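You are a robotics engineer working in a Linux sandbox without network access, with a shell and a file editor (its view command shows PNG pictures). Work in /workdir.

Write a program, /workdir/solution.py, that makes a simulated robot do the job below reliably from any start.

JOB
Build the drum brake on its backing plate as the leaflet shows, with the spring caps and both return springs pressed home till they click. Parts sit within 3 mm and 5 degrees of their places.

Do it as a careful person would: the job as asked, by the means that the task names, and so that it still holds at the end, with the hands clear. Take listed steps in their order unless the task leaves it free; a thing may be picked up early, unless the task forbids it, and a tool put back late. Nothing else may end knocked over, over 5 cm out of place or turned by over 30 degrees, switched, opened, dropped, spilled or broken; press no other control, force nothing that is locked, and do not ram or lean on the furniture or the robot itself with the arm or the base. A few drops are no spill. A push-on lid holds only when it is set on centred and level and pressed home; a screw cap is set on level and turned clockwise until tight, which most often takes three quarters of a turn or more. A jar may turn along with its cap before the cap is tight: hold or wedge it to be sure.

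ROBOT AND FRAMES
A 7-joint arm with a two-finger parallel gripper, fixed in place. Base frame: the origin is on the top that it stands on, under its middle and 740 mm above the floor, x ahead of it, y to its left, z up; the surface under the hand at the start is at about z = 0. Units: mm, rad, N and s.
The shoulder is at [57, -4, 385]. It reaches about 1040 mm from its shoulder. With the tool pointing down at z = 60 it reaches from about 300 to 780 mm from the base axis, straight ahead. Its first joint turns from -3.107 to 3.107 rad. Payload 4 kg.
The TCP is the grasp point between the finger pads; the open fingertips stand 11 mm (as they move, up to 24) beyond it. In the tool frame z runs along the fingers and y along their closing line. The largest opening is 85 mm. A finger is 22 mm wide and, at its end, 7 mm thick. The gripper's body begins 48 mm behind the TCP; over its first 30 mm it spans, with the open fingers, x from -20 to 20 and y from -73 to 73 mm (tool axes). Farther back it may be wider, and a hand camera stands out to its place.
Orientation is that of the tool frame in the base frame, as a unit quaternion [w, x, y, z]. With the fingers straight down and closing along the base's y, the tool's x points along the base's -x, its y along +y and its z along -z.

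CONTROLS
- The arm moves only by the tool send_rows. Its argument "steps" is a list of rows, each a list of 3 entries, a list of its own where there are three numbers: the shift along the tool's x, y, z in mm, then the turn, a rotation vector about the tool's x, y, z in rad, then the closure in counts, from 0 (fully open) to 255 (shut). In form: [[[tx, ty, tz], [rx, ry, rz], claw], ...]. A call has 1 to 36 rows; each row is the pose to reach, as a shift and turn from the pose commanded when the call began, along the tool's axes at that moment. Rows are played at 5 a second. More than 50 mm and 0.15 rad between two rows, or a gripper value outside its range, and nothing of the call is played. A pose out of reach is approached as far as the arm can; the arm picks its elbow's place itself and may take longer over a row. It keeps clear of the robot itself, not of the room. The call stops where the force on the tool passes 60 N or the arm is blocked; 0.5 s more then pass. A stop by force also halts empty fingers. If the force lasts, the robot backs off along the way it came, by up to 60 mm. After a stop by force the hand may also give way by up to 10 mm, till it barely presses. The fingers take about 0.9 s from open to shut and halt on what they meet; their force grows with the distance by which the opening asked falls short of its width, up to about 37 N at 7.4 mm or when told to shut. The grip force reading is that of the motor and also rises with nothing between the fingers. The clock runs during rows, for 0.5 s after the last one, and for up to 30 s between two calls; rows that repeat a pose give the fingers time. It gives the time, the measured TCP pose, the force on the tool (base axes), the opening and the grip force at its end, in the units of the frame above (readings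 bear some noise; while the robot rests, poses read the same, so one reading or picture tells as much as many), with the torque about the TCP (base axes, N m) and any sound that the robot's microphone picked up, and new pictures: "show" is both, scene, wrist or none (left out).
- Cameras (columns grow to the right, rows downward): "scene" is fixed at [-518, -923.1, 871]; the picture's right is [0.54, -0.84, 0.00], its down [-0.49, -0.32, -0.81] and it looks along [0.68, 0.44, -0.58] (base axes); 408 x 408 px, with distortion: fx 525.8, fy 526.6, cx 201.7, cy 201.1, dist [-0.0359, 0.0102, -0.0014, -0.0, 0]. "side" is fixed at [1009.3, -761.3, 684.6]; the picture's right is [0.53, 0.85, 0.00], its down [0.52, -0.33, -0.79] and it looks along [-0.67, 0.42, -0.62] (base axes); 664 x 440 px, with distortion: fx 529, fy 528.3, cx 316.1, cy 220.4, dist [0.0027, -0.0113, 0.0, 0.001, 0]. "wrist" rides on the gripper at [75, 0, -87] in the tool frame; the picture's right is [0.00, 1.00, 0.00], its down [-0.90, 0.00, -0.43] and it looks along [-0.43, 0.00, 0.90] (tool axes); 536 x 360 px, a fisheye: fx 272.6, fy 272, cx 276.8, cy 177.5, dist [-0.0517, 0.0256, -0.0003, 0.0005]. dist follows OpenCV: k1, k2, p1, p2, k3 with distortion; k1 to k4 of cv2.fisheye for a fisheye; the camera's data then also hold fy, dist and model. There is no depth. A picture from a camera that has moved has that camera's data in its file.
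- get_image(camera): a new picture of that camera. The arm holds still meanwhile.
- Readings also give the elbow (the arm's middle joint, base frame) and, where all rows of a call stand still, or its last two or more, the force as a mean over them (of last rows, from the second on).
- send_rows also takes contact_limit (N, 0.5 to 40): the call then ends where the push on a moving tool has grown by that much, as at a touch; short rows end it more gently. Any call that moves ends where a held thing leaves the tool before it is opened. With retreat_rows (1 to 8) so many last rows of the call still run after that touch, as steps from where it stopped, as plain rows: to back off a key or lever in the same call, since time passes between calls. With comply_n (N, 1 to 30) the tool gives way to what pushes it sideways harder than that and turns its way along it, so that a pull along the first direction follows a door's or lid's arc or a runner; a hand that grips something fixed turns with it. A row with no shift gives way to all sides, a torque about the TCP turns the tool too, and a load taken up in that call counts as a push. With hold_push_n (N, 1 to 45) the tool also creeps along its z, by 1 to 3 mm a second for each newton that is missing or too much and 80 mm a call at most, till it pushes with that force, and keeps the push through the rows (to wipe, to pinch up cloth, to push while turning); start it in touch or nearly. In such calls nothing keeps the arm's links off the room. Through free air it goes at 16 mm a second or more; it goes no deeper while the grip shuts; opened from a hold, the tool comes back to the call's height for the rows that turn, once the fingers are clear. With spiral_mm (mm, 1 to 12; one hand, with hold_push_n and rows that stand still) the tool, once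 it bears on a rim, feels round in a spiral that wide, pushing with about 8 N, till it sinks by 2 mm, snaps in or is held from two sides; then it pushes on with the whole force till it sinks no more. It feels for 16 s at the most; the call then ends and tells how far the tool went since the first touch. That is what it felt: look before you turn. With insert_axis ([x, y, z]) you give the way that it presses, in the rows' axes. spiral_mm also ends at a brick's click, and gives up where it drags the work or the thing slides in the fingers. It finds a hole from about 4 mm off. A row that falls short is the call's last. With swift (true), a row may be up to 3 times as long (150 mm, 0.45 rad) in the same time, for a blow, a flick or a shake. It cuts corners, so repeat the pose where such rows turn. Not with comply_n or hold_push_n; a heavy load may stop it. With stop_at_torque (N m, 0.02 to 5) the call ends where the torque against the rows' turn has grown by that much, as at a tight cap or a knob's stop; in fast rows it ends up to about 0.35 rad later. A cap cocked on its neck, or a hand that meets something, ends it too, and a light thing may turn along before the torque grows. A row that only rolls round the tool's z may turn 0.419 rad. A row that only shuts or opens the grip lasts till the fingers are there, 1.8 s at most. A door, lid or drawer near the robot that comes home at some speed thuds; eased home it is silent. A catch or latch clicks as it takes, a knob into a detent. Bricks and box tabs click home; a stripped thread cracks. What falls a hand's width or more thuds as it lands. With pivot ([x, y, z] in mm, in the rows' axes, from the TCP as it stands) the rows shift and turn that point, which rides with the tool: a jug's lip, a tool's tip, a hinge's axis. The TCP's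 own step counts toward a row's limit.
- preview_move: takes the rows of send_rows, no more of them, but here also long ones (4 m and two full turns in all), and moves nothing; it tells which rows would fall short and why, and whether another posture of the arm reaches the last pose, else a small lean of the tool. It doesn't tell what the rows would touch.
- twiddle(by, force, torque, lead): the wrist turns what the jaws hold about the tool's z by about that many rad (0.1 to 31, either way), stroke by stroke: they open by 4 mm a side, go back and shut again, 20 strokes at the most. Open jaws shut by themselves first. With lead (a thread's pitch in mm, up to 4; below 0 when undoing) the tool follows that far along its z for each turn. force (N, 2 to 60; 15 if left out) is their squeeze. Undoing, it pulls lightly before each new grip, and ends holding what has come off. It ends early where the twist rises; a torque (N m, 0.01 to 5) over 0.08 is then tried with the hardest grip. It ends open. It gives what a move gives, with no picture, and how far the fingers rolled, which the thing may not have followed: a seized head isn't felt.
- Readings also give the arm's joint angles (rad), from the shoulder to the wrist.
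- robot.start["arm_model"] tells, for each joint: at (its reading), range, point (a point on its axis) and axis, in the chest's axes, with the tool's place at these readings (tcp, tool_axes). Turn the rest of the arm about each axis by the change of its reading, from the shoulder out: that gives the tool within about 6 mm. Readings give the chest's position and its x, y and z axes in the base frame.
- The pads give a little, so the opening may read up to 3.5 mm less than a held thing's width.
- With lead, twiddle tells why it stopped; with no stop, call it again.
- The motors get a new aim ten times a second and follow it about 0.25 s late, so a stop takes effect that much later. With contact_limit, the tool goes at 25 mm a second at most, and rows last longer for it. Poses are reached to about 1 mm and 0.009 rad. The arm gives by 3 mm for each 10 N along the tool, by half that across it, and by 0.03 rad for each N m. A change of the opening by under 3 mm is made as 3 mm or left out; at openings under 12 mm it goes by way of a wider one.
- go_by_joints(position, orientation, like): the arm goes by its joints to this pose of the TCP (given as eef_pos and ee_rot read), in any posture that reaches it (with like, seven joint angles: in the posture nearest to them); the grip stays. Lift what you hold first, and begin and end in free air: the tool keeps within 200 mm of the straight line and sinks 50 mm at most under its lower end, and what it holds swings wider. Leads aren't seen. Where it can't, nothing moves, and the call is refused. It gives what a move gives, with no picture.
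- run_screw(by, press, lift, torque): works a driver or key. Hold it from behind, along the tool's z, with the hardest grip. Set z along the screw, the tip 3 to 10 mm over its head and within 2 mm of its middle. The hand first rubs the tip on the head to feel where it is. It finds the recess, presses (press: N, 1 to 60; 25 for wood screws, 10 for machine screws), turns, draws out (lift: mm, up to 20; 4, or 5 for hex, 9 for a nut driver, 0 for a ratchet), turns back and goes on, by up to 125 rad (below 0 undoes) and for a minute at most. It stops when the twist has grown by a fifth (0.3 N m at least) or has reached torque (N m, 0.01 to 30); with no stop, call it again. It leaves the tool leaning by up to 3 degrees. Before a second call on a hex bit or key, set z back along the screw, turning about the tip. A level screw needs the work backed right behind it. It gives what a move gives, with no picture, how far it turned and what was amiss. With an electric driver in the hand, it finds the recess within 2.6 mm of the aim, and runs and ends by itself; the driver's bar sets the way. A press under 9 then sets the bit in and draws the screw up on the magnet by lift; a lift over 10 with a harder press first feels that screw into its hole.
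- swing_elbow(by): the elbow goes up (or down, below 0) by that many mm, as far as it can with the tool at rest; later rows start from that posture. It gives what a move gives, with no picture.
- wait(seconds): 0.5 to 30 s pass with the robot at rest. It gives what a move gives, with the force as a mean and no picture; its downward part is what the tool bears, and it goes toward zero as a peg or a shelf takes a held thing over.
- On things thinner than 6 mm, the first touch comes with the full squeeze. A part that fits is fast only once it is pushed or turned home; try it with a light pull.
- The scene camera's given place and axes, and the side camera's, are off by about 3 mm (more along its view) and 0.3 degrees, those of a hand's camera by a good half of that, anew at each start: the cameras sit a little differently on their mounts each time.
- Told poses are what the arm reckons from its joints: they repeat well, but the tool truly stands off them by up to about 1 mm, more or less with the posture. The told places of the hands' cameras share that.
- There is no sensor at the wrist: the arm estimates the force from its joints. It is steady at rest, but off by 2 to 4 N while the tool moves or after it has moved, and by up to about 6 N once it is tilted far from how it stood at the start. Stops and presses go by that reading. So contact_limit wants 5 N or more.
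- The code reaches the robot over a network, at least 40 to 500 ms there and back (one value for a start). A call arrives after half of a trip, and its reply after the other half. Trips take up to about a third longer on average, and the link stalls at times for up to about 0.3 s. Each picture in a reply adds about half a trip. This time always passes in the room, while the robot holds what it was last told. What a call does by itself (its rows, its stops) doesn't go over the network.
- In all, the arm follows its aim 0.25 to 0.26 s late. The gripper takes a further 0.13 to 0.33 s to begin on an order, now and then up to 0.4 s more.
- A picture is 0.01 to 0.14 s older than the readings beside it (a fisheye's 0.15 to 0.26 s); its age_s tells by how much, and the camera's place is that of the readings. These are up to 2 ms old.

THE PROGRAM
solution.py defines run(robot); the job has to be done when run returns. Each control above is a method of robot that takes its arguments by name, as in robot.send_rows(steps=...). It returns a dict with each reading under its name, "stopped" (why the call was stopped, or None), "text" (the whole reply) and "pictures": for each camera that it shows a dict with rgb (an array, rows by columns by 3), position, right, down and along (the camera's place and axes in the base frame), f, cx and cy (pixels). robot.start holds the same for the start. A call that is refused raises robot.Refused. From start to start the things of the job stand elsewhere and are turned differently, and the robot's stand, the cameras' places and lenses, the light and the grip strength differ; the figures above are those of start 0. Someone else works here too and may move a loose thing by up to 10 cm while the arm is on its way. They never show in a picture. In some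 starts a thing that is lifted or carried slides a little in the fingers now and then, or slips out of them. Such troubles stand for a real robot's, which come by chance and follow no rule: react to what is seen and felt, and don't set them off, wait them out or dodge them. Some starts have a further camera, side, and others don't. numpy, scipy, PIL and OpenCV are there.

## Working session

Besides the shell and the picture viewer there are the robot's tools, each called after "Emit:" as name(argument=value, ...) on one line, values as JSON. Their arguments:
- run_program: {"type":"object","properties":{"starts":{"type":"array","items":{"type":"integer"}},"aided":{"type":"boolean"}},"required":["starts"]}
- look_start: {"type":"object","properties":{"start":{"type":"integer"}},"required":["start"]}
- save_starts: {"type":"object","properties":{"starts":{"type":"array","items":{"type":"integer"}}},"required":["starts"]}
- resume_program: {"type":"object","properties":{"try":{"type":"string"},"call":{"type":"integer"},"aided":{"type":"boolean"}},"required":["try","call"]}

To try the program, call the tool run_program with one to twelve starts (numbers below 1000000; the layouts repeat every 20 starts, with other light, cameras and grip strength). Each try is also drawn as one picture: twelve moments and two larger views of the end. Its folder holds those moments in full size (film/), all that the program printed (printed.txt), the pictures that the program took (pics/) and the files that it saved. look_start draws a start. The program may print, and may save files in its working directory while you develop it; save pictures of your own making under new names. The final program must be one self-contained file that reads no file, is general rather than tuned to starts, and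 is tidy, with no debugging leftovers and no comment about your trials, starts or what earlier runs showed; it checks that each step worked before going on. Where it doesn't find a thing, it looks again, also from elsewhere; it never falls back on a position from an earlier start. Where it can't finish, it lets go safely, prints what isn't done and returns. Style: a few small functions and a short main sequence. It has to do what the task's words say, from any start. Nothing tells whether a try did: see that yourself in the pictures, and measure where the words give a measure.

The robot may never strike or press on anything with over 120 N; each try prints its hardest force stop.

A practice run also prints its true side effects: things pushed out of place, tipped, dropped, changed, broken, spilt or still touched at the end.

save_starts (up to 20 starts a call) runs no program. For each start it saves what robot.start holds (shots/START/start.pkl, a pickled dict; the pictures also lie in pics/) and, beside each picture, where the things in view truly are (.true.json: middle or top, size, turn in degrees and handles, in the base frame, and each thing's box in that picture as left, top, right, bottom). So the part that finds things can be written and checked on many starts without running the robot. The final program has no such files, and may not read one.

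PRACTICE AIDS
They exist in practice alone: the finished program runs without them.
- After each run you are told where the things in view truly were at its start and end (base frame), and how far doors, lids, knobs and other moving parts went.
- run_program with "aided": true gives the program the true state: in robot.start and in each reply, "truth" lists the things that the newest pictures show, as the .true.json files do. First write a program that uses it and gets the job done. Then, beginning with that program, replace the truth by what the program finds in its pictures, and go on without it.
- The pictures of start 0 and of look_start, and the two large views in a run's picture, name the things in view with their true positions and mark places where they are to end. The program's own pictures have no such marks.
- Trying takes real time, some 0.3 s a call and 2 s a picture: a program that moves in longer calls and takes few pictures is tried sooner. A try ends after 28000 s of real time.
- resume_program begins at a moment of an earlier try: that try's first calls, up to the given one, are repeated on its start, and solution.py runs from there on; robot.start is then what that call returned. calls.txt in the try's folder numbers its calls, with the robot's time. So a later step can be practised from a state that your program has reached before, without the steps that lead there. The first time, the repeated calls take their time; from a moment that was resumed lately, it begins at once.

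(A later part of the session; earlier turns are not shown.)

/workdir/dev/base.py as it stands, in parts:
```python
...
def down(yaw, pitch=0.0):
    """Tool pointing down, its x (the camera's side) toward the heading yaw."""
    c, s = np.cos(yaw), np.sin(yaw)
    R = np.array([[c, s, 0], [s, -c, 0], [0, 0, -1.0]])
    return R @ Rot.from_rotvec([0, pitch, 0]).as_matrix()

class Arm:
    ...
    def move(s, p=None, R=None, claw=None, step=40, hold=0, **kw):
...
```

View /workdir/runs/002_start0/film.png

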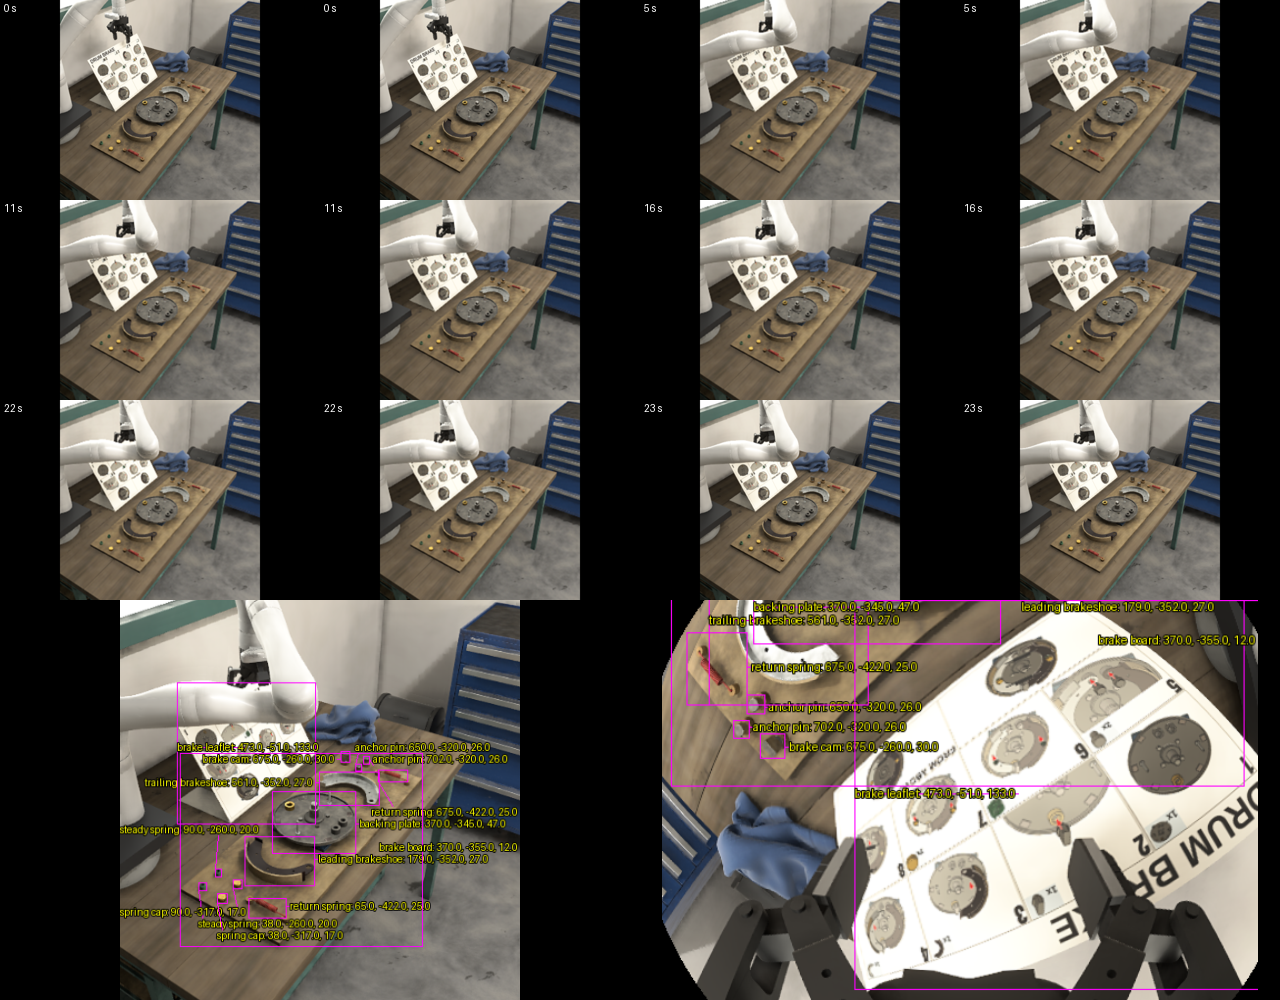

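```bash
cd /workdir; cat > dev/e1.py <<'EOF'
def run(robot):
    a = Arm(robot)
    def shot(cam, look, yaw, tag):
        cam = np.array(cam, float); v = np.array(look, float) - cam
        elev = np.arctan2(np.hypot(v[0], v[1]), -v[2])
        R = down(yaw, (elev - 0.4428)*-1)
        p = cam - R @ np.array([75, 0, -87.])
        r = a.move(p, R, hold=2, show='wrist')
        print(tag, np.round(p), r['eef_pos'], r['stopped'], r['joint angles'], np.round(r['pictures']['wrist']['along'],2))
    Z = Rot.from_euler('z', -8, degrees=True).as_matrix()
    yaw = -np.pi/2 - np.radians(8)
    a.move([430, -330, 340], down(-np.pi/2))
    n = Z@np.array([0, -0.83, 0.55]); up = Z@np.array([0, 0.55, 0.83]); c = np.array([445, -62, 133.]); ex = Z@[1,0,0]
    shot(c + n*290, c, yaw, 'all')
    for u in (65, -10):
        for x in (-150, -50, 50, 150):
            t = c + up*u + ex*x
            shot(t + n*165 + up*0, t, yaw, f'leaf {u} {x}')
    for x in (-100, 100):
        t = c + up*-85 + ex*x
        shot(t + n*165 + up*40, t, yaw, f'leaf low {x}')
    a.move(a.p + [0, -120, 100], down(-np.pi/2))
    for t in ([675, -290, 25], [675, -422, 25], [561, -352, 27], [370, -345, 40], [370,-415,40],[370,-280,40],[179, -352, 27], [64, -290, 20], [65, -422, 25]):
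        t = np.array(t, float)
        h = 190 if t[0] == 370 else 150
        shot(t + [0, -h*0.47, h], t, -np.pi/2, f'part {t}')
EOF
cat dev/base.py dev/e1.py > solution.py
```

```text
(no output)
```

Emit:
run_program(starts=[9], aided=true)

```text
start 9: the program ran to its end; ended at 51 s after 22 calls; force stops 0; side effects: none; picture: runs/003_start9/film.png
truly, at the start (base frame, mm): brake cam middle [675.0, -260.0, 30.0], turned 0.0 degrees; leading brakeshoe middle [179.0, -352.0, 27.0], turned 0.0 degrees; anchor pin middle [650.0, -320.0, 26.0], turned 0.0 degrees; steady spring middle [90.0, -260.0, 20.0], turned 0.0 degrees; trailing brakeshoe middle [560.0, -353.0, 27.0], turned 0.0 degrees; anchor pin middle [702.0, -320.0, 26.0], turned 0.0 degrees; steady spring middle [38.0, -260.0, 20.0], turned 0.0 degrees; spring cap middle [90.0, -317.0, 17.0], turned 0.0 degrees; return spring middle [65.0, -422.0, 25.0], turned 90.0 degrees; spring cap middle [38.0, -317.0, 17.0], turned 0.0 degrees; return spring middle [675.0, -422.0, 25.0], turned 90.0 degrees; backing plate middle [370.0, -345.0, 47.0], turned 0.0 degrees; brake board middle [370.0, -355.0, 12.0], turned 0.0 degrees; brake leaflet middle [445.0, -57.0, 133.0], turned -8.0 degrees
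truly, at the end (base frame, mm): brake cam middle [675.0, -260.0, 30.0], turned 0.0 degrees; leading brakeshoe middle [179.0, -352.0, 27.0], turned 0.0 degrees; anchor pin middle [650.0, -320.0, 26.0], turned 0.0 degrees; steady spring middle [90.0, -260.0, 20.0], turned 0.0 degrees; trailing brakeshoe middle [560.0, -353.0, 27.0], turned 0.0 degrees; anchor pin middle [702.0, -320.0, 26.0], turned 0.0 degrees; steady spring middle [38.0, -260.0, 20.0], turned 0.0 degrees; spring cap middle [90.0, -317.0, 17.0], turned 0.0 degrees; return spring middle [65.0, -422.0, 25.0], turned 90.0 degrees; spring cap middle [38.0, -317.0, 17.0], turned 0.0 degrees; return spring middle [675.0, -422.0, 25.0], turned 90.0 degrees; backing plate middle [370.0, -345.0, 47.0], turned 0.0 degrees; brake board middle [370.0, -355.0, 12.0], turned 0.0 degrees
.12  0.83 -0.55]
leaf 65 -50 [397. -47. 242.] [396.8, -46.4, 241.8] None [-0.953, 0.532, -0.515, 2.026, -0.34, 0.864, -0.979] [ 0.11  0.83 -0.55]
leaf 65 50 [496. -61. 242.] [495.7, -61.0, 241.9] None [-0.792, 0.677, -0.468, 1.717, -0.29, 0.967, -1.134] [ 0.12  0.83 -0.55]
leaf 65 150 [595. -75. 242.] [594.6, -75.1, 241.3] None [-0.642, 0.84, -0.401, 1.347, -0.26, 1.129, -1.239] [ 0.12  0.83 -0.55]
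leaf -10 -150 [292. -74. 180.] [291.9, -74.7, 179.9] None [-1.206, 0.611, -0.494, 2.274, -0.265, 0.654, -0.719] [ 0.11  0.83 -0.55]
leaf -10 -50 [391. -88. 180.] [390.8, -88.5, 179.6] None [-0.993, 0.693, -0.45, 2.014, -0.29, 0.759, -0.876] [ 0.12  0.82 -0.55]
leaf -10 50 [ 490. -102.  180.] [490.0, -102.5, 179.7] None [-0.843, 0.812, -0.429, 1.702, -0.257, 0.897, -1.025] [ 0.12  0.83 -0.55]
leaf -10 150 [ 589. -116.  180.] [589.0, -115.6, 180.1] None [-0.691, 0.951, -0.372, 1.332, -0.248, 1.079, -1.131] [ 0.12  0.83 -0.55]
leaf low -100 [ 337. -111.  126.] [336.5, -111.8, 125.5] None [-0.901, 0.668, -0.325, 2.229, -0.169, 0.421, -0.923] [ 0.1   0.67 -0.73]
leaf low 100 [ 535. -139.  126.] [535.8, -138.6, 126.0] None [-0.618, 0.871, -0.255, 1.59, -0.134, 0.794, -1.169] [ 0.1   0.67 -0.73]
part [ 675. -290.   25.] [ 675. -286.   88.] [674.4, -286.0, 87.1] None [-0.457, 1.213, -0.072, 0.808, 0.084, 1.119, -1.178] [ 0.    0.42 -0.91]
part [ 675. -422.   25.] [ 675. -418.   88.] [674.1, -406.8, 88.1] None [-0.586, 1.546, -0.058, 0.019, 0.058, 1.571, -0.986] [ 0.    0.43 -0.9 ]
part [ 561. -352.   27.] [ 561. -348.   90.] [560.4, -347.2, 89.2] None [-0.635, 1.045, -0.056, 1.208, 0.065, 0.887, -0.998] [ 0.    0.43 -0.9 ]
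part [ 370. -345.   40.] [ 370. -360.  143.] [370.5, -359.8, 143.0] None [-0.915, 0.731, -0.086, 1.745, 0.101, 0.668, -0.803] [-0.    0.42 -0.91]
part [ 370. -415.   40.] [ 370. -430.  143.] [369.9, -429.5, 142.4] None [-0.995, 0.819, -0.084, 1.538, 0.093, 0.787, -0.702] [-0.    0.42 -0.91]
part [ 370. -280.   40.] [ 370. -295.  143.] [369.1, -294.5, 143.1] None [-0.82, 0.663, -0.086, 1.913, 0.106, 0.569, -0.902] [-0.    0.43 -0.9 ]
part [ 179. -352.   27.] [ 179. -348.   90.] [179.3, -347.3, 88.7] None [-1.311, 0.73, -0.089, 2.129, 0.192, 0.29, -0.511] [ 0.    0.43 -0.9 ]
part [  64. -290.   20.] [  64. -286.   83.] [64.1, -285.5, 83.3] None [-1.576, 0.7, -0.019, 2.4, 0.319, 0.038, -0.328] [ 0.    0.43 -0.9 ]
part [  65. -422.   25.] [  65. -418.   88.] [65.1, -418.4, 87.3] None [-1.691, 0.787, -0.188, 1.96, 0.332, 0.419, -0.318] [ 0.    0.43 -0.9 ]
```

```bash
cd /workdir; ls runs/003_start9/pics/*.png; cat > dev/mont.py <<'EOF'
import sys,cv2,numpy as np
def mont(files,out,cols=2,scale=1.0,rot=False,crop=None):
    ims=[]
    for f in files:
        im=cv2.imread(f)
        if crop: im=im[crop[1]:crop[3],crop[0]:crop[2]]
        if rot: im=cv2.rotate(im,cv2.ROTATE_180)
        im=cv2.resize(im,None,fx=scale,fy=scale,interpolation=cv2.INTER_CUBIC)
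        cv2.putText(im,f.split('/')[-1][:-4],(4,14),0,0.5,(0,255,255),1)
        ims.append(im)
    h=max(i.shape[0] for i in ims); w=max(i.shape[1] for i in ims)
    ims=[cv2.copyMakeBorder(i,0,h-i.shape[0],0,w-i.shape[1],0) for i in ims]
    while len(ims)%cols: ims.append(np.zeros_like(ims[0]))
    cv2.imwrite(out,np.vstack([np.hstack(ims[i:i+cols]) for i in range(0,len(ims),cols)]))
EOF
python3 -c "
import sys;sys.path.insert(0,'dev')
from mont import *;import glob
f=sorted(glob.glob('runs/003_start9/pics/*wrist.png'))[1:]
mont(f[:1],'pics/a0.png',1,3,True)
mont(f[1:5],'pics/a1.png',2,3,True,(110,40,440,300))
mont(f[5:9],'pics/a2.png',2,3,True,(110,40,440,300))
mont(f[9:11],'pics/a3.png',2,3,True,(110,40,440,300))
"
```

```text
runs/003_start9/pics/000_scene.png
runs/003_start9/pics/000_side.png
runs/003_start9/pics/000_wrist.png
runs/003_start9/pics/002_wrist.png
runs/003_start9/pics/004_wrist.png
runs/003_start9/pics/005_wrist.png
runs/003_start9/pics/006_wrist.png
runs/003_start9/pics/008_wrist.png
runs/003_start9/pics/009_wrist.png
runs/003_start9/pics/011_wrist.png
runs/003_start9/pics/012_wrist.png
runs/003_start9/pics/013_wrist.png
runs/003_start9/pics/015_wrist.png
runs/003_start9/pics/016_wrist.png
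runs/003_start9/pics/019_wrist.png
runs/003_start9/pics/020_wrist.png
runs/003_start9/pics/022_wrist.png
runs/003_start9/pics/023_wrist.png
runs/003_start9/pics/025_wrist.png
runs/003_start9/pics/026_wrist.png
runs/003_start9/pics/027_wrist.png
runs/003_start9/pics/029_wrist.png
runs/003_start9/pics/030_wrist.png
```

View /workdir/pics/a1.png

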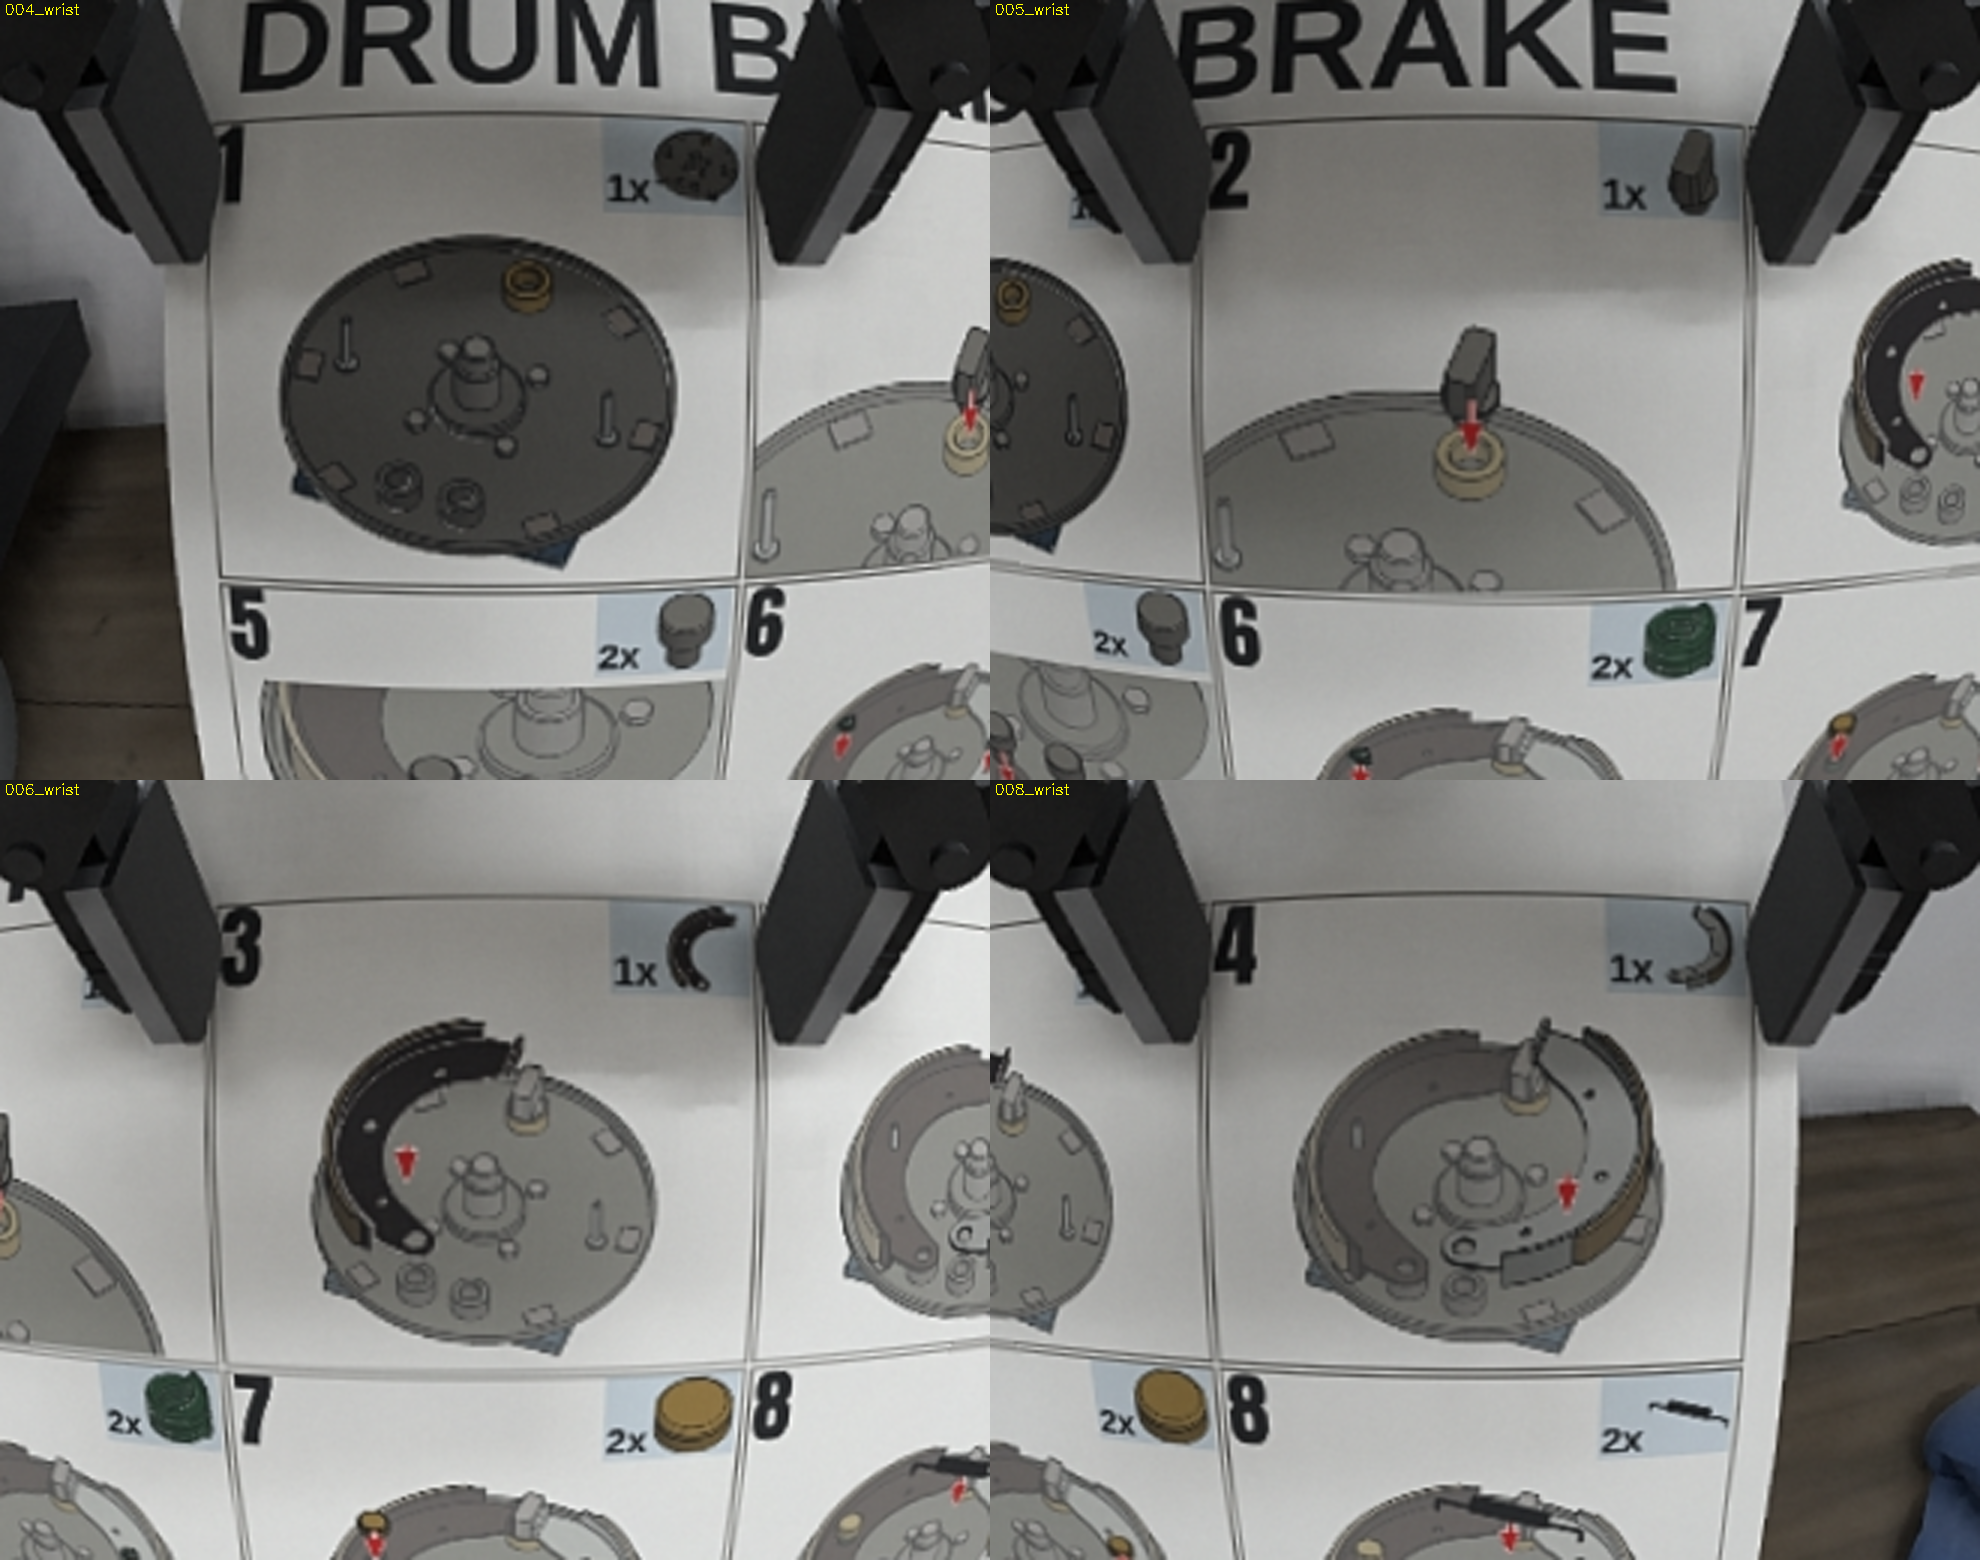

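View /workdir/pics/a2.png

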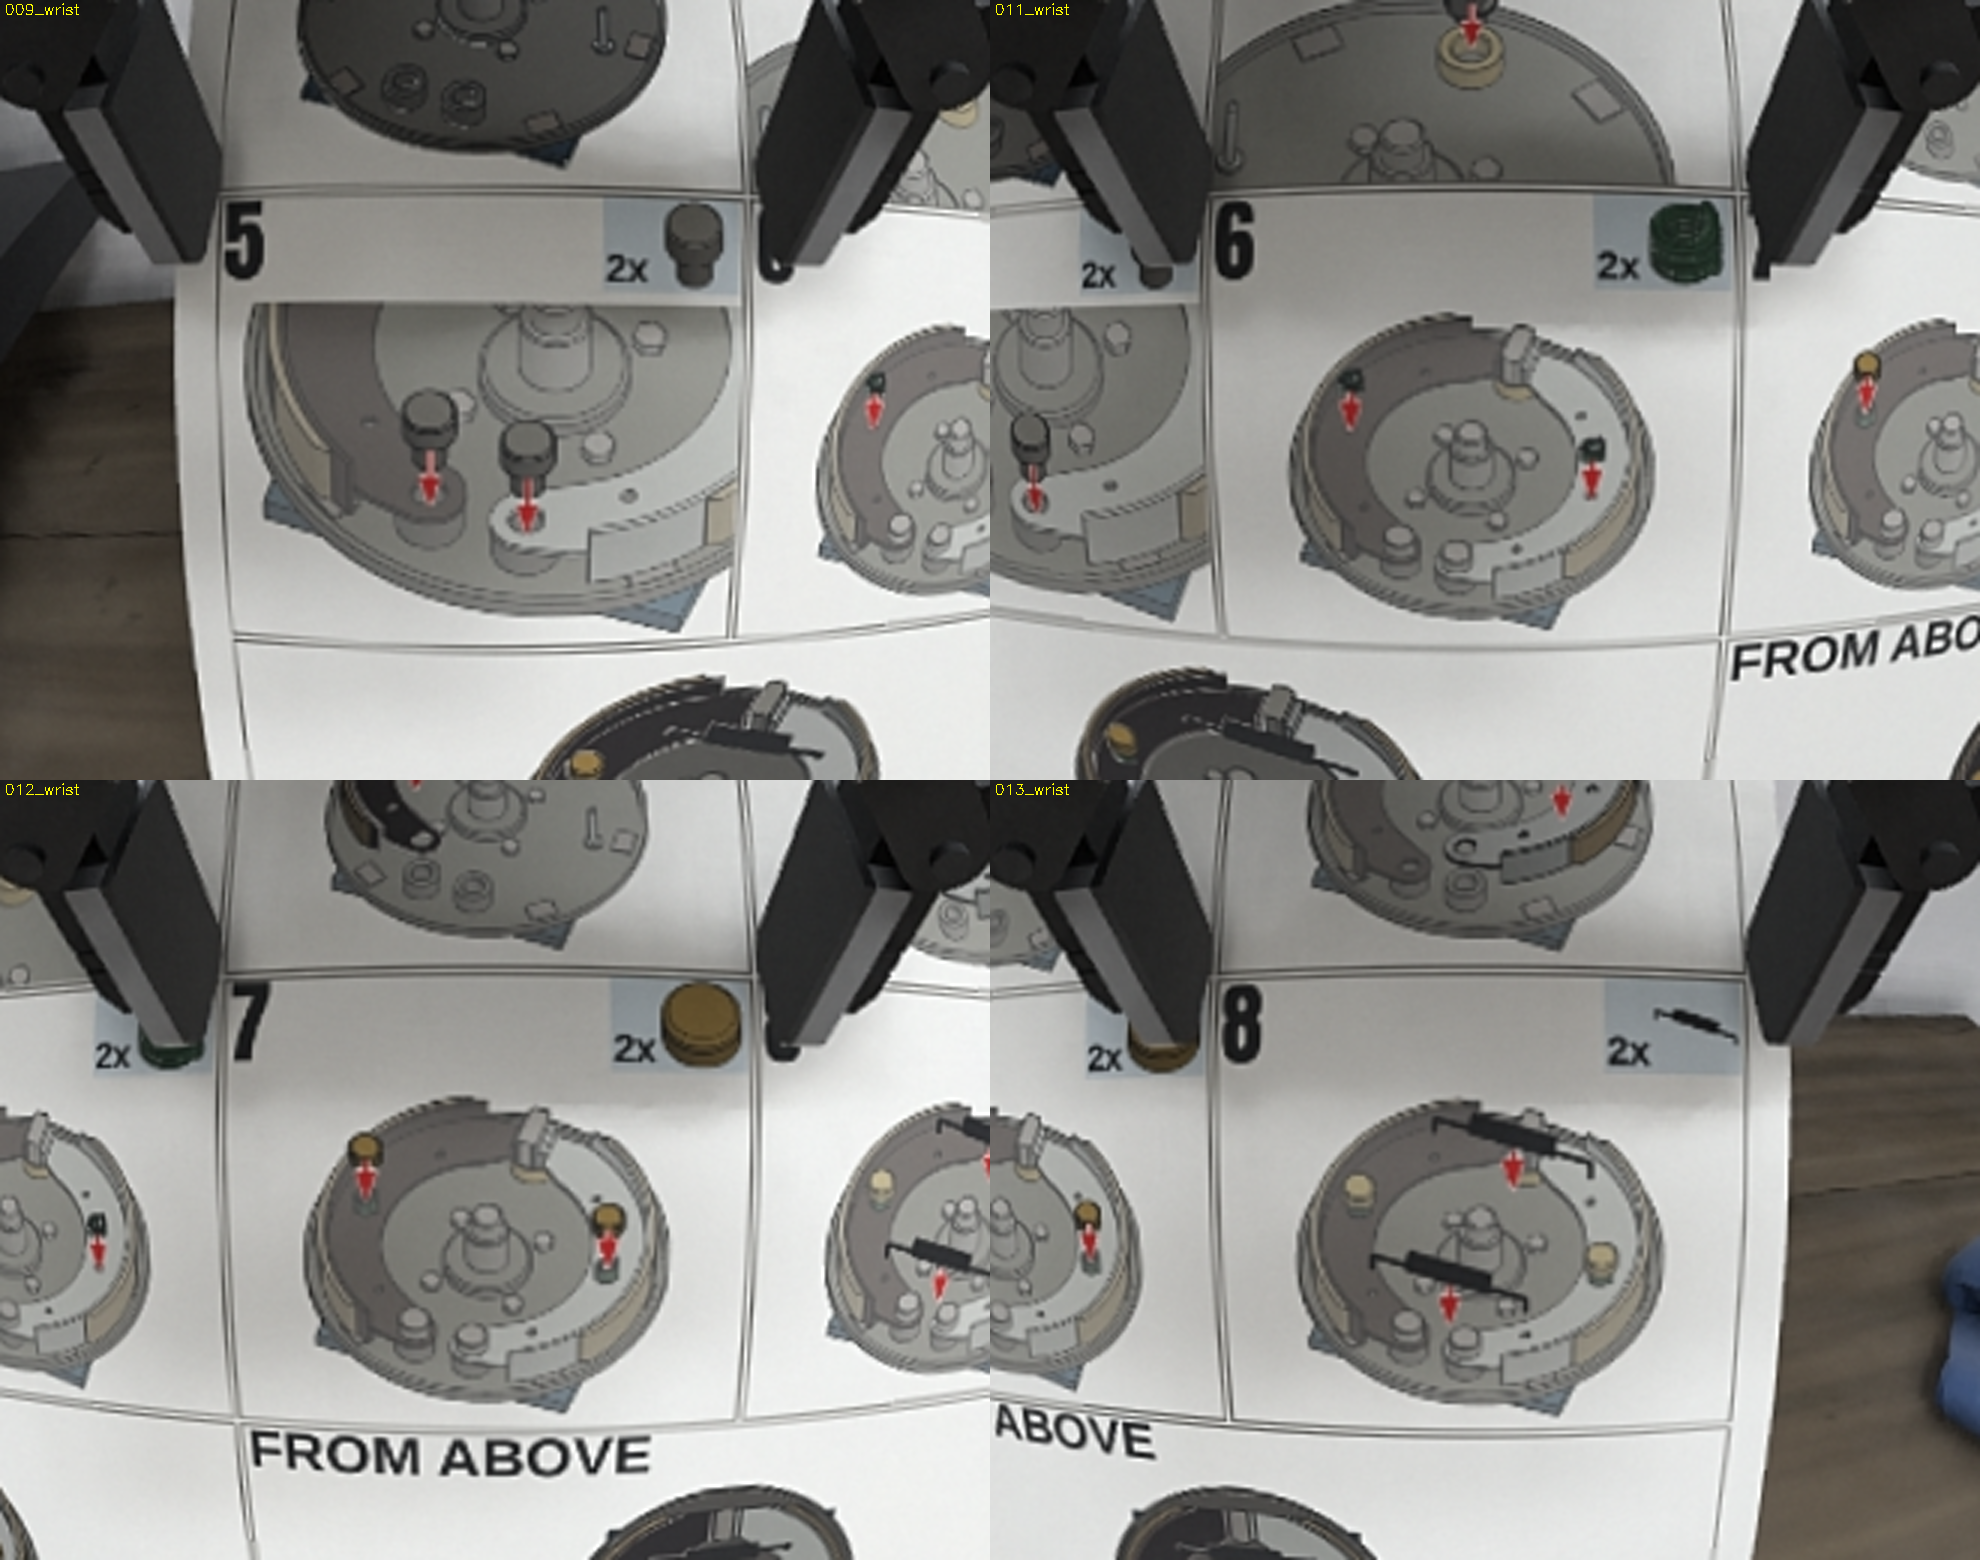

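View /workdir/pics/a3.png

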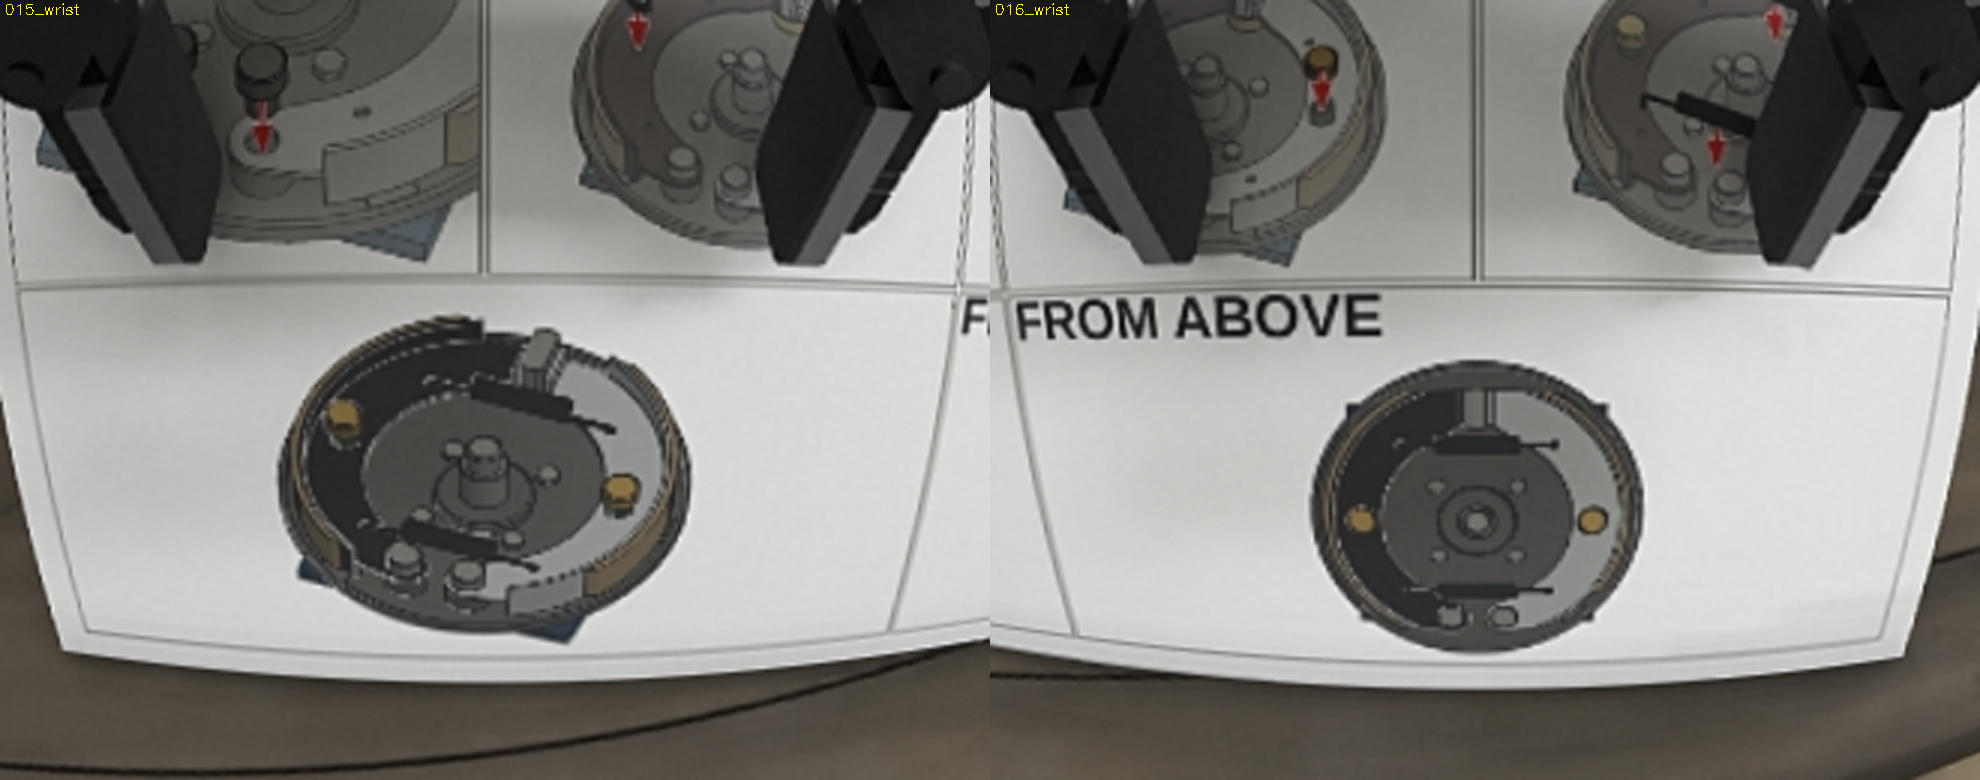

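```bash
cd /workdir; python3 -c "
import sys;sys.path.insert(0,'dev')
from mont import *;import glob
f=sorted(glob.glob('runs/003_start9/pics/*wrist.png'))[12:]
mont([f[0],f[1],f[7],f[8]],'pics/a1.png',2,4,True,(160,90,400,270))
mont([f[2],f[6],f[3],f[4]],'pics/a2.png',2,2.7,True,(100,20,460,330))
"
```

```text
(no output)
```

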